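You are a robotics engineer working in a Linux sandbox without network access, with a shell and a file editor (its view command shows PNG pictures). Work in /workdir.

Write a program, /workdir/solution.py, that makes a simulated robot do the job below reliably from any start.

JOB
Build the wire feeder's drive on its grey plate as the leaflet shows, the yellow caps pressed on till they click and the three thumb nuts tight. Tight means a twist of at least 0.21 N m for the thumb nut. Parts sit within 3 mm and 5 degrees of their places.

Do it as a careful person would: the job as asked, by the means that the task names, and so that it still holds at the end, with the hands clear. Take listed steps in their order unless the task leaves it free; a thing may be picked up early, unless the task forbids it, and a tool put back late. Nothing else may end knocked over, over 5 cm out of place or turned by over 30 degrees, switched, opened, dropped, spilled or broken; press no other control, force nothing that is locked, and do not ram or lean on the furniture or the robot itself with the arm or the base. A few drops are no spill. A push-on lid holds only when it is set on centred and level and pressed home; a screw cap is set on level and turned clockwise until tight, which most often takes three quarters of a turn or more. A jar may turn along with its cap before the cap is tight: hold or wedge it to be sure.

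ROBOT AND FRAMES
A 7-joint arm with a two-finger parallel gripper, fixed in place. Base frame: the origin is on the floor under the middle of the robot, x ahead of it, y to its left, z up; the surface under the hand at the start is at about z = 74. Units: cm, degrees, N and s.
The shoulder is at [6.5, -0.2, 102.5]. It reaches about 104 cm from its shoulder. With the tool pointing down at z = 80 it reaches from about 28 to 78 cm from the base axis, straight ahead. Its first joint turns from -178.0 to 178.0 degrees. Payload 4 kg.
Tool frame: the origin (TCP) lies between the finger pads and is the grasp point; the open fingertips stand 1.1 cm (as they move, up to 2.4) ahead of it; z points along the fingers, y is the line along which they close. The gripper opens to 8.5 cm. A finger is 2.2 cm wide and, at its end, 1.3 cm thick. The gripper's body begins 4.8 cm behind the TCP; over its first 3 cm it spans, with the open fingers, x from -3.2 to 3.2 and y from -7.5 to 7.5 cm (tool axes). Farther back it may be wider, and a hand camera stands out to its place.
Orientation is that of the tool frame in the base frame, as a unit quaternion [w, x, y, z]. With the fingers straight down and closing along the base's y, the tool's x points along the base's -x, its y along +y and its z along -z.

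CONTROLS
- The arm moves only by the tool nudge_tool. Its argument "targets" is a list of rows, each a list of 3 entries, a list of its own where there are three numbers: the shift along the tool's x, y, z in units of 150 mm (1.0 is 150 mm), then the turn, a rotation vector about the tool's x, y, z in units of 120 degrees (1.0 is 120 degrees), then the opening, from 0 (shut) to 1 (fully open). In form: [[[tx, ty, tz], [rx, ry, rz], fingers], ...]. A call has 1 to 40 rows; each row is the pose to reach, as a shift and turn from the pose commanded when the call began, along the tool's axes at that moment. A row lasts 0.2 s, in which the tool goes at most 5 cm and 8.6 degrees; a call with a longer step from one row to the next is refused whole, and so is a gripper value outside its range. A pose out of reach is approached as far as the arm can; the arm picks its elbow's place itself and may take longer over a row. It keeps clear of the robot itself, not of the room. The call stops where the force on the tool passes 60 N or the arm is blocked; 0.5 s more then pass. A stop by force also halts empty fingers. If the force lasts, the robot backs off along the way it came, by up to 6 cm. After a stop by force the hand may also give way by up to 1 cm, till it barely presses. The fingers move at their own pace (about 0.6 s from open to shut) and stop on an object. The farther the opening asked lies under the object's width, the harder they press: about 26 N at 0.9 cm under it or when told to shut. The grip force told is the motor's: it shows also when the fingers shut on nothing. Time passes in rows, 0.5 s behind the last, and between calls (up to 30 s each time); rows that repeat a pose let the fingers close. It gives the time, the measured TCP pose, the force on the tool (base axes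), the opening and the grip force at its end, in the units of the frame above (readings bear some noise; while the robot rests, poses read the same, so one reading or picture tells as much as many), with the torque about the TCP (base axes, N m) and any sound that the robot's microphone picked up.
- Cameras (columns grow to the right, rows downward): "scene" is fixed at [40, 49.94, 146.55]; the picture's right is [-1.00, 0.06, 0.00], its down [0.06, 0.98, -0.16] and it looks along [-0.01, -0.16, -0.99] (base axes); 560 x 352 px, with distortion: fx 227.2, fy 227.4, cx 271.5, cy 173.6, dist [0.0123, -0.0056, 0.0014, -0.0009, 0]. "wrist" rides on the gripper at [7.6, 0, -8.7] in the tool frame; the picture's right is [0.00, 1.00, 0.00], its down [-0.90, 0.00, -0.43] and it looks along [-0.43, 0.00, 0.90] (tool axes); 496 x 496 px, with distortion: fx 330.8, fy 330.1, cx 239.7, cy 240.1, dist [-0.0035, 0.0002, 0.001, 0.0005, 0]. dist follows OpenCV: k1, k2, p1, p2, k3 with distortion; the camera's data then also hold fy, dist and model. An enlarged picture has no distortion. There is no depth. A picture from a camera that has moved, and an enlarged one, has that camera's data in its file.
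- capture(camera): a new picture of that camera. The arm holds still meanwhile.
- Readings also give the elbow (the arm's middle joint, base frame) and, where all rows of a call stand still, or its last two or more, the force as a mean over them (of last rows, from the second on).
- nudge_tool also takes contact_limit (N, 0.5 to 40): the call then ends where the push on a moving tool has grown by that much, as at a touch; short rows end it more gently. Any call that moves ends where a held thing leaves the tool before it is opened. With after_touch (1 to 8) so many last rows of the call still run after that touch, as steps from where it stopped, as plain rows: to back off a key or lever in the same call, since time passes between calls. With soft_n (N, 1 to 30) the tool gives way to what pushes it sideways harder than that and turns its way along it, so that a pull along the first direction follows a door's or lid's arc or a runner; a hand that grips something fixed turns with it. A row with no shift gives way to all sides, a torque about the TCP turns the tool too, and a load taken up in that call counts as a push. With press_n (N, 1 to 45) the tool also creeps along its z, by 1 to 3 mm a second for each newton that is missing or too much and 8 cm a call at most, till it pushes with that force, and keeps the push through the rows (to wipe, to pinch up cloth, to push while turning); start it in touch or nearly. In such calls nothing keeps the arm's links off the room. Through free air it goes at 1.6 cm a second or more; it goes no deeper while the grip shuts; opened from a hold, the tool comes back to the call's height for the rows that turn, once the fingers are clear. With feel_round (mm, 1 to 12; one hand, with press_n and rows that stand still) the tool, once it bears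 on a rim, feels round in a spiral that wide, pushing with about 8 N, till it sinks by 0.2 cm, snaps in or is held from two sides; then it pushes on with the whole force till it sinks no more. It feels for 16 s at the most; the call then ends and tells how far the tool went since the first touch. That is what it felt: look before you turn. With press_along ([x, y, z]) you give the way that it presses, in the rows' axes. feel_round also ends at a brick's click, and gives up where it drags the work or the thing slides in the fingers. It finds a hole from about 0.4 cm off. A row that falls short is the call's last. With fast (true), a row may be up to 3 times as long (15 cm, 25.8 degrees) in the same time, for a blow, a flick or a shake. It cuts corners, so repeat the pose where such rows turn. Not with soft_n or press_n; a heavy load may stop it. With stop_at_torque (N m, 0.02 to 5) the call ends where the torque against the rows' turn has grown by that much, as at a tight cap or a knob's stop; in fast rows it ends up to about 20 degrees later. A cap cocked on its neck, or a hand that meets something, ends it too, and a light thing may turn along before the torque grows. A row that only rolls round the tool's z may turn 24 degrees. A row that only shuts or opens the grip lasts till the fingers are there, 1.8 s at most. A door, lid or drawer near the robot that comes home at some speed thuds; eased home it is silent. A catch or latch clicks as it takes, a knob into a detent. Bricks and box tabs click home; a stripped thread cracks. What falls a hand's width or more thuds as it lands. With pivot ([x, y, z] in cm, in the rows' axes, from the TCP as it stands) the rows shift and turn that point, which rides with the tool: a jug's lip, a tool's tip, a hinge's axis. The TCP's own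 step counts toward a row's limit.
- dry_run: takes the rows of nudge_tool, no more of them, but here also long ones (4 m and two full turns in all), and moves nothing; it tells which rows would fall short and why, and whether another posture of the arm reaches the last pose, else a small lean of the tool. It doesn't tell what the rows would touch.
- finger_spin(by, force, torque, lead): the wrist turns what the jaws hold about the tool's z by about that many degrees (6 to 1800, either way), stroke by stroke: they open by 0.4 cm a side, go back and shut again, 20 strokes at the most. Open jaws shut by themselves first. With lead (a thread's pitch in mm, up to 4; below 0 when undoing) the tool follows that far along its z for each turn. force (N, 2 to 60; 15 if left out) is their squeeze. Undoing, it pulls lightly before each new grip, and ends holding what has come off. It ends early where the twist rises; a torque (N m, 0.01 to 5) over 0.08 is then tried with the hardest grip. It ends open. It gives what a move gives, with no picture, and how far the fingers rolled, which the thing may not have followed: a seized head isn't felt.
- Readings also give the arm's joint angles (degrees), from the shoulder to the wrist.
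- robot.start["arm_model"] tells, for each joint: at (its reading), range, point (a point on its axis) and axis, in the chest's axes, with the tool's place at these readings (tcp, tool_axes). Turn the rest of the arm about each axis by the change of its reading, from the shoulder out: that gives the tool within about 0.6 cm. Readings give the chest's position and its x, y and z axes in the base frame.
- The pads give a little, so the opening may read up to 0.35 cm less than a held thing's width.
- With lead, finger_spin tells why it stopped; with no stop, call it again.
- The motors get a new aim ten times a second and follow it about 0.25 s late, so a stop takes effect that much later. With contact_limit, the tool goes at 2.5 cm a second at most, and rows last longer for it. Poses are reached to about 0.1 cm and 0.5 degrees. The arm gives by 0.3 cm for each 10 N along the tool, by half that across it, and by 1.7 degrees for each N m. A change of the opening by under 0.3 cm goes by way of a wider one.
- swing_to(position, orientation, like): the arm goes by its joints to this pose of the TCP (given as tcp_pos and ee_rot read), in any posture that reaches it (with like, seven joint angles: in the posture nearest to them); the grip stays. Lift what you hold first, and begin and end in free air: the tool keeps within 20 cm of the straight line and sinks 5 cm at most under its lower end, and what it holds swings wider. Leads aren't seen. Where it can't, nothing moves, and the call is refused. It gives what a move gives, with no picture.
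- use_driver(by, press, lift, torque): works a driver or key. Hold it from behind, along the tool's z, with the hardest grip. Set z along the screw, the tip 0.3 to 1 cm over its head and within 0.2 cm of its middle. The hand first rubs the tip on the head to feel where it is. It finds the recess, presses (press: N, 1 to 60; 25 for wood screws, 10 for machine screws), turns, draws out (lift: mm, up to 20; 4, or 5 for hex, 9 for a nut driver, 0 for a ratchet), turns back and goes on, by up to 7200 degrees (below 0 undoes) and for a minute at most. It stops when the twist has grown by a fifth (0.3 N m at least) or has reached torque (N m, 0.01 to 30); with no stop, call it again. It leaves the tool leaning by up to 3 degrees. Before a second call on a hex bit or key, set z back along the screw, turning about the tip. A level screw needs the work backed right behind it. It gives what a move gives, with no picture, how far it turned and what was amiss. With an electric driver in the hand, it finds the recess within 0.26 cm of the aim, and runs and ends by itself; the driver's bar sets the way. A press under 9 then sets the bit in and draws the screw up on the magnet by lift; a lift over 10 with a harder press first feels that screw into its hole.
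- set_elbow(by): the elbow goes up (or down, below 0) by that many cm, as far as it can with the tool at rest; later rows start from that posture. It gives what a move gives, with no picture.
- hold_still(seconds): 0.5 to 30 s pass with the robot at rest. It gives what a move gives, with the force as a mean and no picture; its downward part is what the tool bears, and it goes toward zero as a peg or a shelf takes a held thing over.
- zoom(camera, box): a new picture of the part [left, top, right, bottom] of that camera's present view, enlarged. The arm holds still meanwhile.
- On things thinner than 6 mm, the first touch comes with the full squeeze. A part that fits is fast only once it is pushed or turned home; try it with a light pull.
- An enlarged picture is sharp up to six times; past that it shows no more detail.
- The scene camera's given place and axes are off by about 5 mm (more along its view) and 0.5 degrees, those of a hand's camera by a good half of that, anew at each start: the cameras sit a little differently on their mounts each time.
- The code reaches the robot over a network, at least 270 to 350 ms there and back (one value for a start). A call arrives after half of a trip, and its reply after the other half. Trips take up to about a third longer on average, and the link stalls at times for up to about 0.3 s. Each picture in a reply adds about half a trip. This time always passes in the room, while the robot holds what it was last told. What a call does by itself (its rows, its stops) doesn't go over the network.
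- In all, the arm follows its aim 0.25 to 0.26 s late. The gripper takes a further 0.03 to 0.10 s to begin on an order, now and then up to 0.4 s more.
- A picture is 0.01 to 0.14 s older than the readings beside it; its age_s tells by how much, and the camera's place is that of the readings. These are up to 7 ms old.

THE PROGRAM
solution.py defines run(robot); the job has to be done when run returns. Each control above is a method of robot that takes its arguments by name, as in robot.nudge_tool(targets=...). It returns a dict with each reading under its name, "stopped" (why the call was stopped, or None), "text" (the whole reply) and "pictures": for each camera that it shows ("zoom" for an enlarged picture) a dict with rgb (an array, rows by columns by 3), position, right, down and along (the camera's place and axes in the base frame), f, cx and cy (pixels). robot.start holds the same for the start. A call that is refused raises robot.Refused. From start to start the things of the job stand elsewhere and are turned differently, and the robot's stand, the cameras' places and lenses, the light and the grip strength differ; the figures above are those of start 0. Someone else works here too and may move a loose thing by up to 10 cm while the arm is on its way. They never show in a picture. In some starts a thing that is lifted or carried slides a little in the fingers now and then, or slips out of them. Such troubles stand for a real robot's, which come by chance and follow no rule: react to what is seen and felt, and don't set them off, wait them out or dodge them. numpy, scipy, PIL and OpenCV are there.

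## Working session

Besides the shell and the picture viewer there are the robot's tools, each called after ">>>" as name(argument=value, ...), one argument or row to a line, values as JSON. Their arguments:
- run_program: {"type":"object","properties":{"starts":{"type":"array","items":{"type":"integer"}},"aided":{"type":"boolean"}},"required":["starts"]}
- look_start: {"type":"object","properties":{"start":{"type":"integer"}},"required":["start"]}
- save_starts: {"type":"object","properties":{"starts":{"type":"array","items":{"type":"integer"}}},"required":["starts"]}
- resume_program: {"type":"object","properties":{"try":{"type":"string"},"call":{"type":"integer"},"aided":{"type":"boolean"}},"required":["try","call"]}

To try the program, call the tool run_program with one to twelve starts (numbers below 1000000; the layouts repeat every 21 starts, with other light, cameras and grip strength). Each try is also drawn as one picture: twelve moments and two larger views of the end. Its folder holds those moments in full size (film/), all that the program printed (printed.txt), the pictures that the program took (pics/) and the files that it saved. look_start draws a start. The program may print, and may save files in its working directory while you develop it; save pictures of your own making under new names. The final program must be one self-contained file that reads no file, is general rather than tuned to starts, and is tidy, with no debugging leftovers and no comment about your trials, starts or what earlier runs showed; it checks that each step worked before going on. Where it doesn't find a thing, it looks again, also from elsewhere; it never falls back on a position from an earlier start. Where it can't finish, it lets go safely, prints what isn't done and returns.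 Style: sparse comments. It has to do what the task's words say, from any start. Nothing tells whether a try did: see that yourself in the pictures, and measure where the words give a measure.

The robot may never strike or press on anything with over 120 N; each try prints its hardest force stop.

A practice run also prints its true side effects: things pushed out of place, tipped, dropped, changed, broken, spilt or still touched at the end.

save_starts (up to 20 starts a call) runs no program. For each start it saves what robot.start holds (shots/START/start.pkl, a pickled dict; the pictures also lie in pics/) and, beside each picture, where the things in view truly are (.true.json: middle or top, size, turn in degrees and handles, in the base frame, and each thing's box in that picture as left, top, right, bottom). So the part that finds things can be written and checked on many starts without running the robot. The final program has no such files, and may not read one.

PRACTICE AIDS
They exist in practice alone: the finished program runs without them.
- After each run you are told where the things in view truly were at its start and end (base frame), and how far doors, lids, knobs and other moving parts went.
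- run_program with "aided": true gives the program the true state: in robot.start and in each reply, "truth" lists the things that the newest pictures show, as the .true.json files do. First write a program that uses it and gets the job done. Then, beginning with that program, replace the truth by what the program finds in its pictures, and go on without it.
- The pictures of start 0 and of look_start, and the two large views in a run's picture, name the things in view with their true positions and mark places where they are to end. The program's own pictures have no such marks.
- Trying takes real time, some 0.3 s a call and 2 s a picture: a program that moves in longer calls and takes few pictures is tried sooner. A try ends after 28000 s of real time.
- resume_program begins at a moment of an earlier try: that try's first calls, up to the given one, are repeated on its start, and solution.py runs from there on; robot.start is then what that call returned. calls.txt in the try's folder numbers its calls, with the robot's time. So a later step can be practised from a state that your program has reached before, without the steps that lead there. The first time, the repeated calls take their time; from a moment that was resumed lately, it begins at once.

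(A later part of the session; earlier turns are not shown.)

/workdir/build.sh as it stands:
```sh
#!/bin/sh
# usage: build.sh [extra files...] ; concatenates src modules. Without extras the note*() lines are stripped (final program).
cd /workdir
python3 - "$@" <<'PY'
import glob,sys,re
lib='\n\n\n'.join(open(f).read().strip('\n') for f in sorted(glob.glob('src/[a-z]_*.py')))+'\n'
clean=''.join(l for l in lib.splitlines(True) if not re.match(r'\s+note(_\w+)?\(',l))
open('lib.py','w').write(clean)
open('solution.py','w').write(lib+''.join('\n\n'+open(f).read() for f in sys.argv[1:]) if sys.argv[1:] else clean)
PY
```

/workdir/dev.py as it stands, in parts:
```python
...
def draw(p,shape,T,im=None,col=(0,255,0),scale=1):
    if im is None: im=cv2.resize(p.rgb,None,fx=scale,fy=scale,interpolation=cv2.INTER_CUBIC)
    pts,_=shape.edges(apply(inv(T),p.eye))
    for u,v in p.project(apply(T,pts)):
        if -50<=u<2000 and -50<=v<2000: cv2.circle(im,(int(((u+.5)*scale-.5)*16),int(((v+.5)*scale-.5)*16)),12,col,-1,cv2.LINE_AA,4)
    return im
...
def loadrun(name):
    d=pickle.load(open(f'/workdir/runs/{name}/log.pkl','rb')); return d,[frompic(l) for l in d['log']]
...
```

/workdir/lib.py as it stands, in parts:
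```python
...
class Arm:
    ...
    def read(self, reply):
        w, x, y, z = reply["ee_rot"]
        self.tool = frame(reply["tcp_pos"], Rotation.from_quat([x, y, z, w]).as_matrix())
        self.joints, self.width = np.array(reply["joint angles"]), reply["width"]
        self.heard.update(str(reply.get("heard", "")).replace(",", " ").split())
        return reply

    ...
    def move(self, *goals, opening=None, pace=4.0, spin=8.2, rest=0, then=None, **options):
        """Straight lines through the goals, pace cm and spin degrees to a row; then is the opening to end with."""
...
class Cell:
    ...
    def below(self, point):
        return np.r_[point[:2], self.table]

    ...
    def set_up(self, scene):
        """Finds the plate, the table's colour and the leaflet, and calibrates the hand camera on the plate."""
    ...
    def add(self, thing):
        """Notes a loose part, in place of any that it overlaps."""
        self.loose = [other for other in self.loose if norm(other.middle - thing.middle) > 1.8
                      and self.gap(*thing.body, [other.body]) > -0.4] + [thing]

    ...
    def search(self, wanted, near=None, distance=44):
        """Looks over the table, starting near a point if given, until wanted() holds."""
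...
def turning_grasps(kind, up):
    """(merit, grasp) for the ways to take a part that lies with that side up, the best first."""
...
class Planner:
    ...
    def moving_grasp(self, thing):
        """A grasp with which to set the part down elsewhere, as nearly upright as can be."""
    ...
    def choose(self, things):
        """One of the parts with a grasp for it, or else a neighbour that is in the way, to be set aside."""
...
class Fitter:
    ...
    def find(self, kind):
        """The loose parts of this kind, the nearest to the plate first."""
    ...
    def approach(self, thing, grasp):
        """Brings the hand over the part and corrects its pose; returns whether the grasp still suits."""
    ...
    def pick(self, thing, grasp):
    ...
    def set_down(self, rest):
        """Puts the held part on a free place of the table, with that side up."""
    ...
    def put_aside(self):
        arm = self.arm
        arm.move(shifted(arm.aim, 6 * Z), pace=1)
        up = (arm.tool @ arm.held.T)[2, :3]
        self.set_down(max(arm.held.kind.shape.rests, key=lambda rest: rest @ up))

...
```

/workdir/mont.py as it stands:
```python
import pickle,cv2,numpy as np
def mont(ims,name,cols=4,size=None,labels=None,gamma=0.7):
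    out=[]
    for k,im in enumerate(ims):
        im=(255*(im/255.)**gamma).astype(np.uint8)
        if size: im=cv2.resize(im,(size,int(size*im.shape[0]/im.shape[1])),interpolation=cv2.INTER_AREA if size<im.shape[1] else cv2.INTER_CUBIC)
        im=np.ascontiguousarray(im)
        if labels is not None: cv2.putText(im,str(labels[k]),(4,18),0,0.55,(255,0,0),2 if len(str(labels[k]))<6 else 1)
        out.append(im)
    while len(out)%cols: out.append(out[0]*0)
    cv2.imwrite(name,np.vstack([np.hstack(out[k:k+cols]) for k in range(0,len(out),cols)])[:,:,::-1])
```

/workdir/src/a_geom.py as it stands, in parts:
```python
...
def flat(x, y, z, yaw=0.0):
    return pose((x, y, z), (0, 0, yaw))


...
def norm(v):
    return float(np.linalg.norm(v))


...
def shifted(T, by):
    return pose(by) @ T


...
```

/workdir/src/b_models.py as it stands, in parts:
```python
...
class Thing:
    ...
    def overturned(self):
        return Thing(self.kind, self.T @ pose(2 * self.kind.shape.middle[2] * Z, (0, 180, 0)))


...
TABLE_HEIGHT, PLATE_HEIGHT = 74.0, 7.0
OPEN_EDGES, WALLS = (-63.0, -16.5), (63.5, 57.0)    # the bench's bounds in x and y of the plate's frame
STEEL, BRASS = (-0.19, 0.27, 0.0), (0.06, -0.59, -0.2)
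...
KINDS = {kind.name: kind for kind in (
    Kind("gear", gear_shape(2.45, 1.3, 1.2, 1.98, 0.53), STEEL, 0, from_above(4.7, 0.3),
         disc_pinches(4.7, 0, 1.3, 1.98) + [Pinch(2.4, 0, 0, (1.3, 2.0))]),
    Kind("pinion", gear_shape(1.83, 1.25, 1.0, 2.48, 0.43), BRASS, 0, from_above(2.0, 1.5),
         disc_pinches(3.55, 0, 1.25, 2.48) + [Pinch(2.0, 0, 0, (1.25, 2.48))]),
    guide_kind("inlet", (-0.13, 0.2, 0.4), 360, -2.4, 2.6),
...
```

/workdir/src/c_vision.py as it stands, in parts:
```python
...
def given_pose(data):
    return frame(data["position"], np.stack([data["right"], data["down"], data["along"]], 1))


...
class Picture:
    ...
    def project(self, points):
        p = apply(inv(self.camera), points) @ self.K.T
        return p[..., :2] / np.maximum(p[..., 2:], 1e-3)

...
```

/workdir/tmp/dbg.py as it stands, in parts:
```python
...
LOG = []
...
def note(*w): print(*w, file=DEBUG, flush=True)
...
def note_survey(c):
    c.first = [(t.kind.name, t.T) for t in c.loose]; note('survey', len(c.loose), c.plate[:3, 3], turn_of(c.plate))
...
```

View /workdir/tmp/a.png

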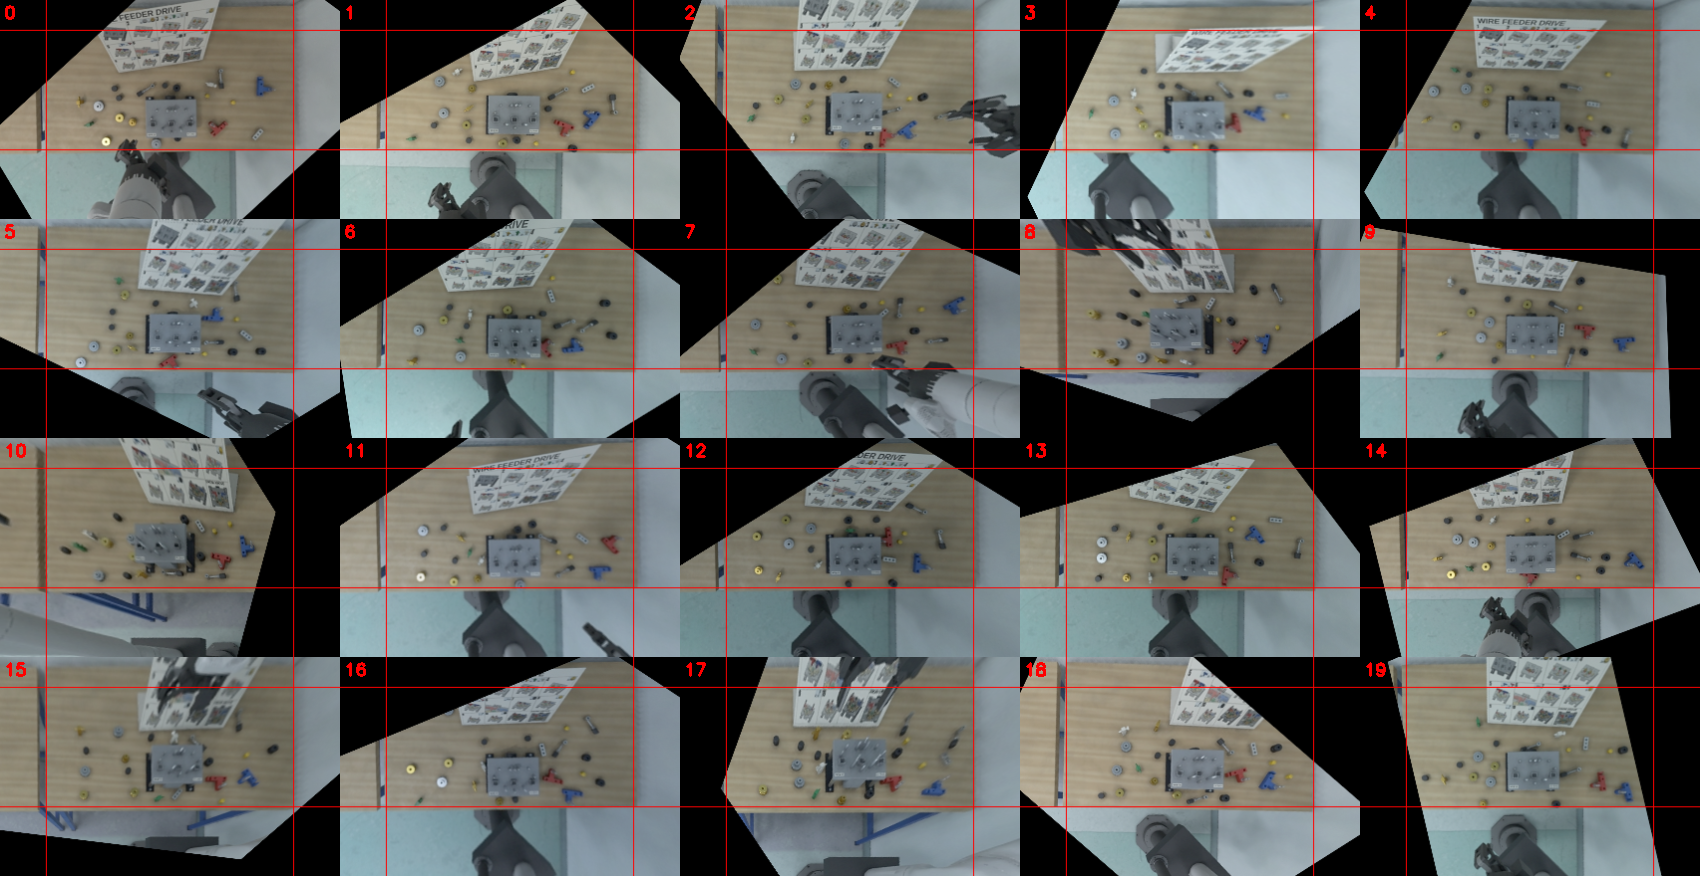

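```bash
cd /workdir; sed -i 's/(63.5, 57.0)/(62.5, 56.0)/' src/b_models.py; cat > tmp/flip.py <<'EOF'
def _flip(robot):
    f, scene = Fitter(robot), robot.start["pictures"]["scene"]
    cell, arm = f.cell, f.arm
    cell.set_up(Picture(scene, given_pose(scene)))
    cell.search(lambda: all(map(f.complete, KINDS.values())))
    note_survey(cell)
    def nearest(kind, thing):
        return min(f.find(kind), key=lambda t: norm(t.middle - thing.middle))
    for name in ("cap", "nut", "pinion", "gear"):
        kind = KINDS[name]
        kind.best_up = (0, 0, -1); turning_grasps.cache_clear()
        thing = f.find(kind)[0]
        note("=== FLIP", name)
        phase = 0
        for _ in range(16):
            try:
                if arm.held: f.put_aside()
                thing = nearest(kind, thing)
                if phase == 0 and thing.tilt > 150:
                    phase = 1; kind.best_up = (0, 0, 1); turning_grasps.cache_clear()
                    cell.fallen.add(kind)
                    cell.loose.remove(thing); thing = Thing(kind, flat(*cell.below(thing.middle))); cell.add(thing)
                    note("=== NOW UPSIDE DOWN", thing.middle)
                if phase == 0:
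                    grasp = f.plan.moving_grasp(thing)
                    if grasp is None: note("no grasp"); break
                else:
                    thing, grasp = f.plan.choose([thing])
                if not f.approach(thing, grasp): continue
                LOG[-1].update(tag=(name, phase, 'look'))
                f.pick(thing, grasp)
                if grasp.rest is None:
                    note("=== TAKEN AS UPRIGHT"); f.set_down(Z); break
                f.set_down(grasp.rest); thing = cell.loose[-1]
            except Dropped as e:
                note("DROPPED", e); f.near = cell.below(arm.tool[:3, 3]); cell.fallen.add(kind); arm.move(shifted(arm.aim, 6 * Z))
            except Setback as e:
                note("SETBACK", e)
        kind.best_up = (0, 0, 1); turning_grasps.cache_clear()
_run = _flip
EOF
./build.sh tmp/dbg.py tmp/flip.py; ./build.sh; timeout 500 python3 tmp/t9.py 024_start3 024_start6;  ./build.sh tmp/dbg.py tmp/flip.py
```

```text
024_start3 20 [15.942 13.04   0.    92.647 -0.059 59.309  0.213]
   time 186
024_start6 20 [50.885 18.405  0.    85.48  -0.053 61.118  0.203]
   time 163
```

>>> run_program(
  starts=[28,6,10],
  aided=true,
)

```text
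start 28: the program ran to its end; ended at 1173 s after 460 calls; force stops 0; side effects: none; picture: runs/026_start28/film.png
truly, at the start (base frame, cm): brass pinion middle [41.2, 52.6, 75.3], turned -155.0 degrees; drive gear middle [3.8, 80.0, 75.0], turned -5.0 degrees; grooved drive roll middle [27.7, 87.6, 75.0], turned -170.0 degrees; drive gear middle [0.6, 58.8, 75.0], turned 167.0 degrees; grooved drive roll middle [8.1, 47.9, 75.0], turned 31.0 degrees; inlet guide middle [29.8, 24.1, 76.0], turned -167.0 degrees; centre guide middle [-6.5, 71.0, 76.0], turned -81.0 degrees; outlet guide middle [15.8, 67.5, 76.0], turned -68.0 degrees; pressure arm middle [44.4, 20.7, 76.5], turned -34.0 degrees; pressure roll middle [23.5, 34.5, 75.0], turned -161.0 degrees; tension lever middle [59.3, 34.4, 75.1], turned -54.0 degrees; pressure arm middle [79.1, 14.5, 76.5], turned -17.0 degrees; pressure roll middle [56.4, 21.0, 75.0], turned -180.0 degrees; tension lever middle [60.4, 9.9, 75.1], turned -129.0 degrees; pivot bridge middle [51.6, 38.2, 74.5], turned 176.0 degrees; retaining cap middle [55.6, 42.3, 74.8], turned -175.0 degrees
truly, at the end (base frame, cm): brass pinion middle [15.4, 52.9, 75.3], turned -113.0 degrees; drive gear middle [3.8, 80.0, 75.0], turned -5.0 degrees; grooved drive roll middle [27.7, 87.6, 75.0], turned -170.0 degrees; drive gear middle [4.8, 63.4, 75.0], turned 78.0 degrees; grooved drive roll middle [8.1, 47.9, 75.0], turned 31.0 degrees; inlet guide middle [29.8, 24.1, 76.0], turned -167.0 degrees; centre guide middle [-6.5, 71.0, 76.0], turned -81.0 degrees; outlet guide middle [15.8, 67.5, 76.0], turned -68.0 degrees; pressure arm middle [44.4, 20.7, 76.5], turned -34.0 degrees; pressure roll middle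 [23.5, 34.5, 75.0], turned -161.0 degrees; tension lever middle [59.3, 34.4, 75.1], turned -54.0 degrees; pressure arm middle [79.1, 14.5, 76.5], turned -17.0 degrees; pressure roll middle [56.4, 21.0, 75.0], turned -180.0 degrees; tension lever middle [60.4, 9.9, 75.1], turned -129.0 degrees; pivot bridge middle [51.6, 38.2, 74.5], turned 176.0 degrees; retaining cap middle [50.0, 30.9, 74.8], turned 30.0 degrees

start 6: the program ran to its end; ended at 1396 s after 497 calls; force stops 0; side effects: none; picture: runs/026_start6/film.png
truly, at the start (base frame, cm): brass pinion middle [32.1, 32.4, 75.3], turned -60.0 degrees; drive gear middle [9.5, 75.5, 75.0], turned 124.0 degrees; grooved drive roll middle [47.6, 52.4, 75.0], turned 173.0 degrees; drive gear middle [15.2, 51.9, 75.0], turned -61.0 degrees; grooved drive roll middle [21.9, 70.5, 75.0], turned 103.0 degrees; inlet guide middle [33.1, 63.4, 76.0], turned -140.0 degrees; centre guide middle [21.0, 58.0, 76.0], turned 115.0 degrees; outlet guide middle [-2.2, 66.4, 76.0], turned 119.0 degrees; pressure arm middle [49.1, 26.0, 76.5], turned 88.0 degrees; pressure roll middle [83.9, 21.4, 75.0], turned -77.0 degrees; tension lever middle [62.7, 28.1, 75.1], turned 65.0 degrees; pressure arm middle [58.3, 17.8, 76.5], turned 142.0 degrees; pressure roll middle [75.2, 7.8, 75.0], turned -178.0 degrees; tension lever middle [70.1, 19.2, 75.1], turned -104.0 degrees; pivot bridge middle [67.7, 42.1, 74.5], turned -116.0 degrees; retaining cap middle [74.4, 48.0, 74.8], turned -71.0 degrees
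truly, at the end (base frame, cm): brass pinion middle [65.5, 9.7, 75.3], turned 33.0 degrees; drive gear middle [9.5, 75.5, 75.0], turned 124.0 degrees; grooved drive roll middle [47.6, 52.4, 75.0], turned 173.0 degrees; drive gear middle [67.6, 33.0, 75.0], turned -119.0 degrees; grooved drive roll middle [21.9, 70.5, 75.0], turned 103.0 degrees; inlet guide middle [33.1, 63.4, 76.0], turned -140.0 degrees; centre guide middle [21.0, 58.0, 76.0], turned 115.0 degrees; outlet guide middle [-2.2, 66.4, 76.0], turned 119.0 degrees; pressure arm middle [49.1, 26.0, 76.5], turned 88.0 degrees; tension lever middle [62.7, 28.1, 75.1], turned 65.0 degrees; pressure arm middle [58.3, 17.8, 76.5], turned 142.0 degrees; pressure roll middle [75.2, 7.8, 75.0], turned -178.0 degrees; tension lever middle [70.1, 19.2, 75.1], turned -104.0 degrees; pivot bridge middle [67.7, 42.1, 74.5], turned -116.0 degrees; retaining cap middle [74.4, 48.0, 74.8], turned -71.0 degrees; retaining cap middle [13.9, 60.5, 74.8], turned -90.0 degrees

start 10: the program ran to its end; ended at 1106 s after 417 calls; force stops 0; side effects: none; picture: runs/026_start10/film.png
truly, at the start (base frame, cm): brass pinion middle [70.8, 4.0, 75.3], turned 102.0 degrees; drive gear middle [65.0, 19.8, 75.0], turned -94.0 degrees; grooved drive roll middle [63.0, 32.1, 75.0], turned 58.0 degrees; drive gear middle [46.9, 36.4, 75.0], turned 1.0 degrees; grooved drive roll middle [55.8, 18.5, 75.0], turned 125.0 degrees; inlet guide middle [65.9, 39.0, 76.0], turned 83.0 degrees; centre guide middle [60.2, 44.0, 76.0], turned 96.0 degrees; outlet guide middle [46.8, 13.9, 76.0], turned 131.0 degrees; pressure arm middle [53.5, -23.3, 76.5], turned -103.0 degrees; pressure roll middle [56.1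, -14.1, 75.0], turned 97.0 degrees; tension lever middle [47.8, -0.3, 75.1], turned 179.0 degrees; pressure arm middle [61.3, -36.9, 76.5], turned 7.0 degrees; pressure roll middle [74.1, -6.1, 75.0], turned 22.0 degrees; tension lever middle [46.2, -21.3, 75.1], turned -177.0 degrees; pivot bridge middle [71.2, -13.5, 74.5], turned 33.0 degrees; retaining cap middle [68.6, -20.8, 74.8], turned 10.0 degrees
truly, at the end (base frame, cm): brass pinion middle [56.1, 36.6, 75.3], turned 121.0 degrees; drive gear middle [53.1, 45.5, 75.0], turned 147.0 degrees; grooved drive roll middle [63.0, 32.1, 75.0], turned 58.0 degrees; drive gear middle [46.9, 36.4, 75.0], turned 1.0 degrees; grooved drive roll middle [55.8, 18.5, 75.0], turned 125.0 degrees; inlet guide middle [65.9, 39.0, 76.0], turned 83.0 degrees; centre guide middle [60.2, 44.0, 76.0], turned 96.0 degrees; outlet guide middle [46.8, 13.9, 76.0], turned 131.0 degrees; pressure arm middle [53.5, -23.3, 76.5], turned -103.0 degrees; pressure roll middle [56.1, -14.1, 75.0], turned 97.0 degrees; tension lever middle [47.8, -0.3, 75.1], turned 179.0 degrees; pressure arm middle [61.3, -36.9, 76.5], turned 7.0 degrees; pressure roll middle [74.1, -6.1, 75.0], turned 22.0 degrees; tension lever middle [46.2, -21.3, 75.1], turned -177.0 degrees; pivot bridge middle [71.2, -13.5, 74.5], turned 33.0 degrees; retaining cap middle [72.1, -28.2, 74.8], turned -122.0 degrees
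```

```bash
cd /workdir; for s in 28 6 10; do echo "== $s"; head -1 runs/026_start$s/debug.txt | cut -c1-20,200-330; grep -v "^   " runs/026_start$s/debug.txt | grep -v "^width\|^slant\|None$\|^SLID\|^set down" | sed -E 's/(\.[0-9])[0-9]+/\1/g; s/ +/ /g' | awk '/^grasp/{printf "%s ", substr($0,1,62); next} /^close/{print "cl", $NF; next} {print substr($0,1,90)}'; done
```

```text
== 28
   [1 11.3] swing_to w 8.51 q [28, 1, -29, 91, 1, 61, -1]  
survey 20 [31.5 40.8 80.9] [ 0.0 -0.0 -45.0]
=== FLIP cap
grasp cap [55.4 42.2 73.9] 0 [-0.1 -0.9 0.0] 1.9 3.5 [ 39.7 63 cl 0.9
grasp cap [67.2 17.3 74.8] 89 [-0.1 -0.9 0.0] 1.6 3.2 [16.5 63 cl 0.7
grasp cap [60.1 15.3 74.8 ] 89 [ 0. 0. -1.] 1.9 3.5 [ 15.2 55. cl 0.8
=== NOW UPSIDE DOWN [52.0 28.7 74.7]
grasp cap [52.0 28.7 73.9] 0 None 1.9 3.5 [31.9 54.3 76.7 0. 0 cl 0.8
first [ 0.0 -0.0 -0.0] 0.5
overturned 0.3
=== TAKEN AS UPRIGHT
=== FLIP nut
grasp nut [47.7 48.0 73.9] 0 [ 0.8 -0.5 0. ] 2.9 4.5 [ 47.8 63 cl 0.9
grasp nut [64.9 14.9 75.4] 90 [ 0. 0. -1.] 2.9 4.5 [ 14.0 60.4 cl 1.0
grasp nut [64.9 15.1 75.1] 88 [ 0.8 -0.5 0. ] 2.1 3.8 [15.2 61 cl 1.0
grasp nut [54.7 25.6 75.4] 90 [ 0. 0. -1.] 2.9 4.5 [ 27.4 55.1 cl 0.9
=== NOW UPSIDE DOWN [64.7 16.0 75.0]
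grasp nut [64.7 16.0 73.9] 0 None 2.9 4.5 [15.2 60.9 77.0 0. 0 cl 0.7
first [ 0.0 -0.0 -0.0] 0.3
overturned 0.4
SETBACK the nut lies upside down
grasp nut [64.6 16.1 76.0] 180 [ 0.1 0.9 -0. ] 2.9 4.5 [ 16.9  cl 0.9
grasp nut [62.9 17.1 75.4] 90 [0. 0. 1.] 2.9 4.5 [ 18.9 59.4 7 cl 0.8
grasp nut [64.7 16.0 73.9] 0 None 2.9 4.5 [15.2 60.9 77.0 0. 0 cl 0.9
first [ 0.0 -0.0 0.0] 0.9
overturned 0.0
=== TAKEN AS UPRIGHT
=== FLIP pinion
grasp pinion [41.1 52.6 73.9] 0 [0. 0. 1.] 3.5 5.2 [ 56.1 63.8 cl 0.9
grasp pinion [15.3 52.8 73.9] 0 [-0.9 0.1 -0. ] 3.5 5.2 [ 81.0 cl 0.9
grasp pinion [14.3 52.0 75.7] 90 [ 0. -0. -1.] 3.5 5.2 [ 81.1  cl 0.9
=== NOW UPSIDE DOWN [15.3 52.8 75.2]
grasp pinion [15.3 52.8 73.9] 0 None 2.0 3.6 [79.9 53.6 77.9 0 cl 0.3
examine 290 [15.3 52.5 73.9] ('pinion', 170)
grasp pinion [15.5 52.9 76.6] 170 [ 0.8 -0.5 -0. ] 3.5 5.2 [ 7 cl 0.9
grasp pinion [15.6 52.9 76.6] 176 [-0.8 0.5 -0. ] 3.5 5.2 [ 81 cl 0.9
grasp pinion [16.3 53.6 75.7] 90 [0. 0. 1.] 2.0 3.6 [ 82.0 51. cl 0.4
examine 315 [16.3 52.5 73.9] ('pinion', 91)
grasp pinion [16.5 52.9 75.8] 91 [0. 0. 1.] 3.5 5.2 [ 80.5 52. cl 0.8
grasp pinion [15.3 52.8 73.9] 0 None 2.0 3.6 [79.9 53.6 77.9 0 cl 0.9
first [-0.0 -0. -0.0] 0.7
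overturned 0.7
=== TAKEN AS UPRIGHT
=== FLIP gear
grasp gear [ 0.5 58.7 73.9] 0 [ 0.8 0.5 -0. ] 4.7 6.3 [ 94.9 5 cl 0.7
grasp gear [ 7.8 61.4 76.3] 90 [ 0. -0. -1.] 4.7 6.3 [ 87.8 61 cl 0.7
=== NOW UPSIDE DOWN [ 4.7 63.4 74.9]
grasp gear [ 4.7 63.4 73.9] 0 None 4.7 6.3 [91.1 63.4 76.4 0.  cl 0.3
examine 387 [ 3.5 63.9 73.9] ('gear', 174)
grasp gear [ 4.7 63.6 75.9] 174 [-0.8 0.5 0. ] 4.7 6.3 [ 90.5  cl 0.8
grasp gear [ 5.8 61.2 76.3] 90 [0. 0. 1.] 4.7 6.3 [ 87.9 61.3  examine 409 [ 0.7 61.6 73.9] ('nut', 0)
examine 410 [ 7.4 62.0 73.9] ('gear', 150)
examine 411 [ 7.4 62.0 73.9] ('gear', 30)
cl 0.4
examine 413 [ 7.4 62.0 73.9] ('gear', 29)
examine 414 [ 7.4 62.0 73.9] ('gear', 29)
grasp gear [ 2.7 62.0 75.2] 29 [0. 0. 1.] 4.7 6.3 [ 94.0 62.2  cl 0.1
examine 427 [ 6.0 61.7 73.9] ('gear', 89)
grasp gear [ 4.7 61.7 76.4] 89 [0. 0. 1.] 4.7 6.3 [ 88.9 61.7  cl 0.8
grasp gear [ 4.7 63.4 73.9] 0 None 4.7 6.3 [91.1 63.4 76.4 0.  cl 0.9
first [ 0.0 -0.0 0.0] 0.7
overturned 0.4
=== TAKEN AS UPRIGHT
== 6
   [1 8.4] swing_to  8.5 q [50, 7, 0, 85, 0, 61, 0]  
survey 20 [38.6 40.7 81.0] [ 0.0 -0.0 -45.0]
=== FLIP cap
grasp cap [33.9 27.0 74.0] 0 [ 0.5 -0.8 0.0] 1.9 3.5 [ 42.1 38 cl 1.0
grasp cap [14.7 61.5 74.9] 89 [ 0. 0. -1.] 1.9 3.5 [ 81.5 62.1 cl 0.9
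=== NOW UPSIDE DOWN [18.1 65.5 74.8]
grasp cap [18.1 65.5 74.0] 0 None 1.9 3.5 [79.4 66.6 76.8 0. 0 cl 0.7
first [ 0.2 -0.0 0.0] 0.3
overturned 0.4
=== TAKEN AS UPRIGHT
=== FLIP nut
grasp nut [58.6 38.9 74.0] 0 [ 0.1 -0.9 0. ] 2.9 4.5 [ 35.2 64 cl 0.8
examine 120 [14.2 60.6 74.0] ('cap', 178)
grasp nut [ 8.6 65.6 75.5] 90 [ 0. 0. -1.] 2.9 4.5 [ 88.0 65.6 cl 0.9
=== NOW UPSIDE DOWN [13.9 69.7 75.1]
grasp nut [13.9 69.7 74.0] 0 None 2.9 4.5 [83.5 70.2 77.1 0. 0 cl 0.6
first [0.1 0.0 0. ] 0.4
overturned 0.5
SETBACK the nut lies upside down
grasp nut [13.8 69.6 76.1] 180 [-0.9 -0.1 0. ] 2.9 4.5 [ 82.7  cl 1.0
grasp nut [65.0 8.7 75.5] 90 [0. 0. 1.] 2.9 4.5 [ 10.3 60.8 77 cl 0.9
grasp nut [64.7 8.9 75.4] 91 [0. 0. 1.] 2.9 4.5 [ 10.5 60.5 77 cl 0.9
grasp nut [13.9 69.7 74.0] 0 None 2.9 4.5 [83.5 70.2 77.1 0. - cl 0.8
first [0.0 0.0 0.0] 0.6
overturned 0.0
=== TAKEN AS UPRIGHT
=== FLIP pinion
grasp pinion [32.0 32.3 74.0] 0 [-0.9 -0.1 0. ] 3.5 5.2 [ 52.4 cl 0.8
DROPPED the pinion slipped out of the fingers
examine 222 [32.7 32.4 74.0] ('pinion', 0)
grasp pinion [32.7 32.3 74.0] 0 [-0.9 0.1 -0. ] 2.0 3.6 [ 51.9 cl 0.7
grasp pinion [65.5 8.4 75.8] 90 [ 0. -0. -1.] 3.5 5.2 [ 8.0 60 cl 0.8
grasp pinion [65.2 8.2 75.8] 89 [ 0. -0. -1.] 3.5 5.2 [ 7.9 59 cl 0.8
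=== NOW UPSIDE DOWN [76.1 28.7 75.3]
grasp pinion [76.1 28.7 74.0] 0 [0. 0. 1.] 2.0 3.6 [22.3 75.5  cl 0.3
examine 264 [76.2 28.9 74.0] ('pinion', 175)
grasp pinion [76.4 28.9 76.4] 175 [-0.9 -0.1 0. ] 3.5 5.2 [ 22 cl 0.9
grasp pinion [64.8 8.6 75.8] 90 [0. 0. 1.] 3.5 5.2 [ 10.1 60.7 examine 286 [66.1 9.2 74.0] ('pinion', 118)
cl 0.4
grasp pinion [66.1 9.4 76.1] 118 [-0.1 -0.9 -0. ] 3.5 5.2 [ 9. cl 0.9
grasp pinion [65.3 10.9 75.8] 90 [0. 0. 1.] 3.5 5.2 [ 8.2 59.9 cl 0.9
grasp pinion [65.5 9.6 74.0] 0 None 2.0 3.6 [ 9.2 60.3 77.9 0. cl 0.9
first [-0.0 0.0 -0.0] 0.7
overturned 0.6
=== TAKEN AS UPRIGHT
=== FLIP gear
grasp gear [15.2 51.8 74.0] 0 [ 0.8 0.5 -0. ] 4.7 6.3 [ 79.6 5 cl 0.7
grasp gear [65.1 36.0 76.4] 90 [ 0. -0. -1.] 4.7 6.3 [ 31.7 69 cl 0.8
grasp gear [64.9 36.1 76.5] 85 [ 0.8 0.5 -0. ] 1.9 3.6 [ 30.8  cl 0.9
grasp gear [61.0 34.1 76.4 ] 90 [ 0. -0. -1.] 4.7 6.3 [ 31.4 6 cl 0.9
=== NOW UPSIDE DOWN [71.9 33.0 75.0]
grasp gear [71.9 33.0 74.0] 0 [0. 0. 1.] 4.7 6.3 [26.5 73.4 76 cl 0.3
examine 394 [72.8 33.6 74.0] ('gear', 173)
grasp gear [72.0 33.0 76.1 ] 173 [0.9 0.1 0. ] 4.7 6.3 [ 26.2  cl 0.9
SETBACK no clear way for the hand
grasp gear [67.6 33.0 76.0] 180 [ 0.1 -0.9 -0. ] 4.7 6.3 [ 27. cl 0.9
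grasp gear [15.0 67.7 76.4] 90 [0. 0. 1.] 4.7 6.3 [ 80.4 68.4  cl 0.8
grasp gear [24.5 80.4 74.0 ] 0 [0. 0. 1.] 4.7 6.3 [ 77.0 82.5  cl 0.9
grasp gear [67.6 33.0 74.0] 0 None 4.7 6.3 [28.1 69.9 76.5 -0. cl 0.9
first [ 0.0 -0.0 0.0] 0.7
overturned 0.4
=== TAKEN AS UPRIGHT
== 10
   [1 10.3] swing_to.53 q [8, 4, 6, 88, -1, 61, 1]  
survey 20 [56.2 1.5 81.0] [ 0.0 -0.0 -90.0]
=== FLIP cap
grasp cap [ 68.4 -20.7 74.0] 0 [-0.1 -0.9 0.0] 1.9 3.5 [-19.5  cl 0.9
grasp cap [ 53.9 -42.3 74.9] 89 [-0.1 -0.9 0.0] 1.6 3.2 [-41.9 cl 0.7
grasp cap [ 53.7 -41.8 74.9] 89 [ 0. 0. -1.] 1.9 3.5 [-41.0 63 cl 0.8
=== NOW UPSIDE DOWN [ 56.1 -45.5 74.8]
grasp cap [ 56.1 -45.5 74.0] 0 None 1.9 3.5 [-42.2 67.7 76.8 0 cl 0.6
first [ 0.1 0.0 -0.0] 0.2
overturned 0.4
SETBACK the cap lies upside down
grasp cap [ 56.0 -45.5 75.6] 180 [-0.5 0.8 0.0] 1.9 3.5 [-40.9 cl 0.8
grasp cap [55.8 31.2 74.9] 89 [0. 0. 1.] 1.9 3.5 [29.7 58.7 76 cl 0.9
grasp cap [53.2 24.5 74.0] 0 None 1.9 3.5 [27.4 53.1 76.8 0. - cl 0.8
first [-0.0 0.0 0.0] 0.8
overturned 0.3
=== TAKEN AS UPRIGHT
=== FLIP nut
grasp nut [46.5 21.9 74.0] 0 [-0.5 0.8 0. ] 2.9 4.5 [ 30.3 46. cl 0.7
grasp nut [52.1 30.6 75.4] 90 [ 0. 0. -1.] 2.9 4.5 [ 33.9 55.2 cl 1.0
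=== NOW UPSIDE DOWN [53.2 33.5 75.1]
grasp nut [53.2 33.5 74.0] 0 None 2.9 4.5 [35.3 57.8 77.1 0. 0 cl 0.6
first [0.2 0.0 0. ] 0.3
overturned 0.4
=== TAKEN AS UPRIGHT
=== FLIP pinion
grasp pinion [70.7 3.9 74.0] 0 [0. 0. 1.] 3.5 5.2 [ 3.5 65.4 7 cl 0.9
grasp pinion [59.2 24.4 74.0] 0 [-0.5 0.8 0. ] 2.0 3.6 [ 25.8  cl 0.9
grasp pinion [60.4 24.1 75.8] 90 [ 0. -0. -1.] 3.5 5.2 [ 23.4  cl 0.9
DROPPED the pinion slipped out of the fingers
examine 267 [53.2 42.2 74.0] ('pinion', 167)
=== NOW UPSIDE DOWN [53.3 42.5 75.2]
grasp pinion [53.3 42.5 74.0] 0 None 2.0 3.6 [41.9 63.6 77.9 0 cl 0.2
examine 272 [53.0 42.0 74.0] ('pinion', 172)
grasp pinion [53.3 42.4 76.6] 172 [ 0.1 -0.9 0. ] 3.5 5.2 [ 41 cl 0.9
grasp pinion [53.4 42.2 76.6] 178 [-0.1 0.9 0. ] 3.5 5.2 [ 42. cl 0.8
grasp pinion [52.3 43.3 75.8] 90 [0. 0. 1.] 2.0 3.6 [ 39.8 63. cl 0.4
examine 296 [51.5 44.6 74.0] ('pinion', 91)
grasp pinion [51.6 44.1 75.8 ] 91 [0. 0. 1.] 3.5 5.2 [ 41.9 63 cl 0.8
grasp pinion [53.2 42.5 74.0] 0 None 2.0 3.6 [41.9 63.5 77.9 0 cl 0.9
first [-0.0 0.0 -0.0] 0.8
overturned 0.6
=== TAKEN AS UPRIGHT
=== FLIP gear
grasp gear [64.9 19.8 74.0] 0 [-0.1 0.9 -0. ] 4.7 6.3 [ 18.8 6 cl 0.8
grasp gear [54.1 42.0 76.4] 90 [ 0. -0. -1.] 4.7 6.3 [ 40.7 63 cl 0.8
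=== NOW UPSIDE DOWN [53.2 45.5 75.0]
grasp gear [53.2 45.5 74.0] 0 None 4.7 6.3 [43.9 65.5 76.5 0.  cl 0.3
examine 368 [54.6 44.6 74.0] ('gear', 168)
grasp gear [53.3 45.5 76.1] 168 [-0.1 0.9 -0. ] 4.7 6.3 [ 43.3 cl 0.8
grasp gear [52.4 43.1 76.4] 90 [0. 0. 1.] 4.7 6.3 [ 40.8 63.5  cl 0.8
grasp gear [53.2 45.5 74.0] 0 None 4.7 6.3 [43.9 65.5 76.5 0.  cl 0.9
first [-0.0 0.0 0.0 ] 0.7
overturned 0.4
=== TAKEN AS UPRIGHT
```

```bash
cd /workdir; cat > tmp/t46.py <<'EOF'
exec(open('/workdir/dev.py').read())
ims=[];lab=[]
for s in (28,6,10):
    d,pics=loadrun(f'026_start{s}')
    for nm in ('cap','nut'):
        i=[i for i,p in enumerate(pics) if p.l.get('tag')==(nm,1,'look')][0]
        g=[p for p in pics[i:] if 'guess' in p.l][0]
        th=Thing(KINDS[nm],g.l['guess'])
        p=pics[i]; uv=p.project(th.middle).astype(int); r=45
        ims.append(p.rgb[uv[1]-r:uv[1]+r,uv[0]-r:uv[0]+r]); lab.append(f'{s} {p.l["n"]}')
        ims.append(draw(g,th.kind.shape,th.overturned.T)); lab.append(f'{g.l["n"]}')
mont(ims,'tmp/a.png',cols=4,size=360,labels=lab,gamma=0.7)
EOF
python3 tmp/t46.py
```

```text
(no output)
```

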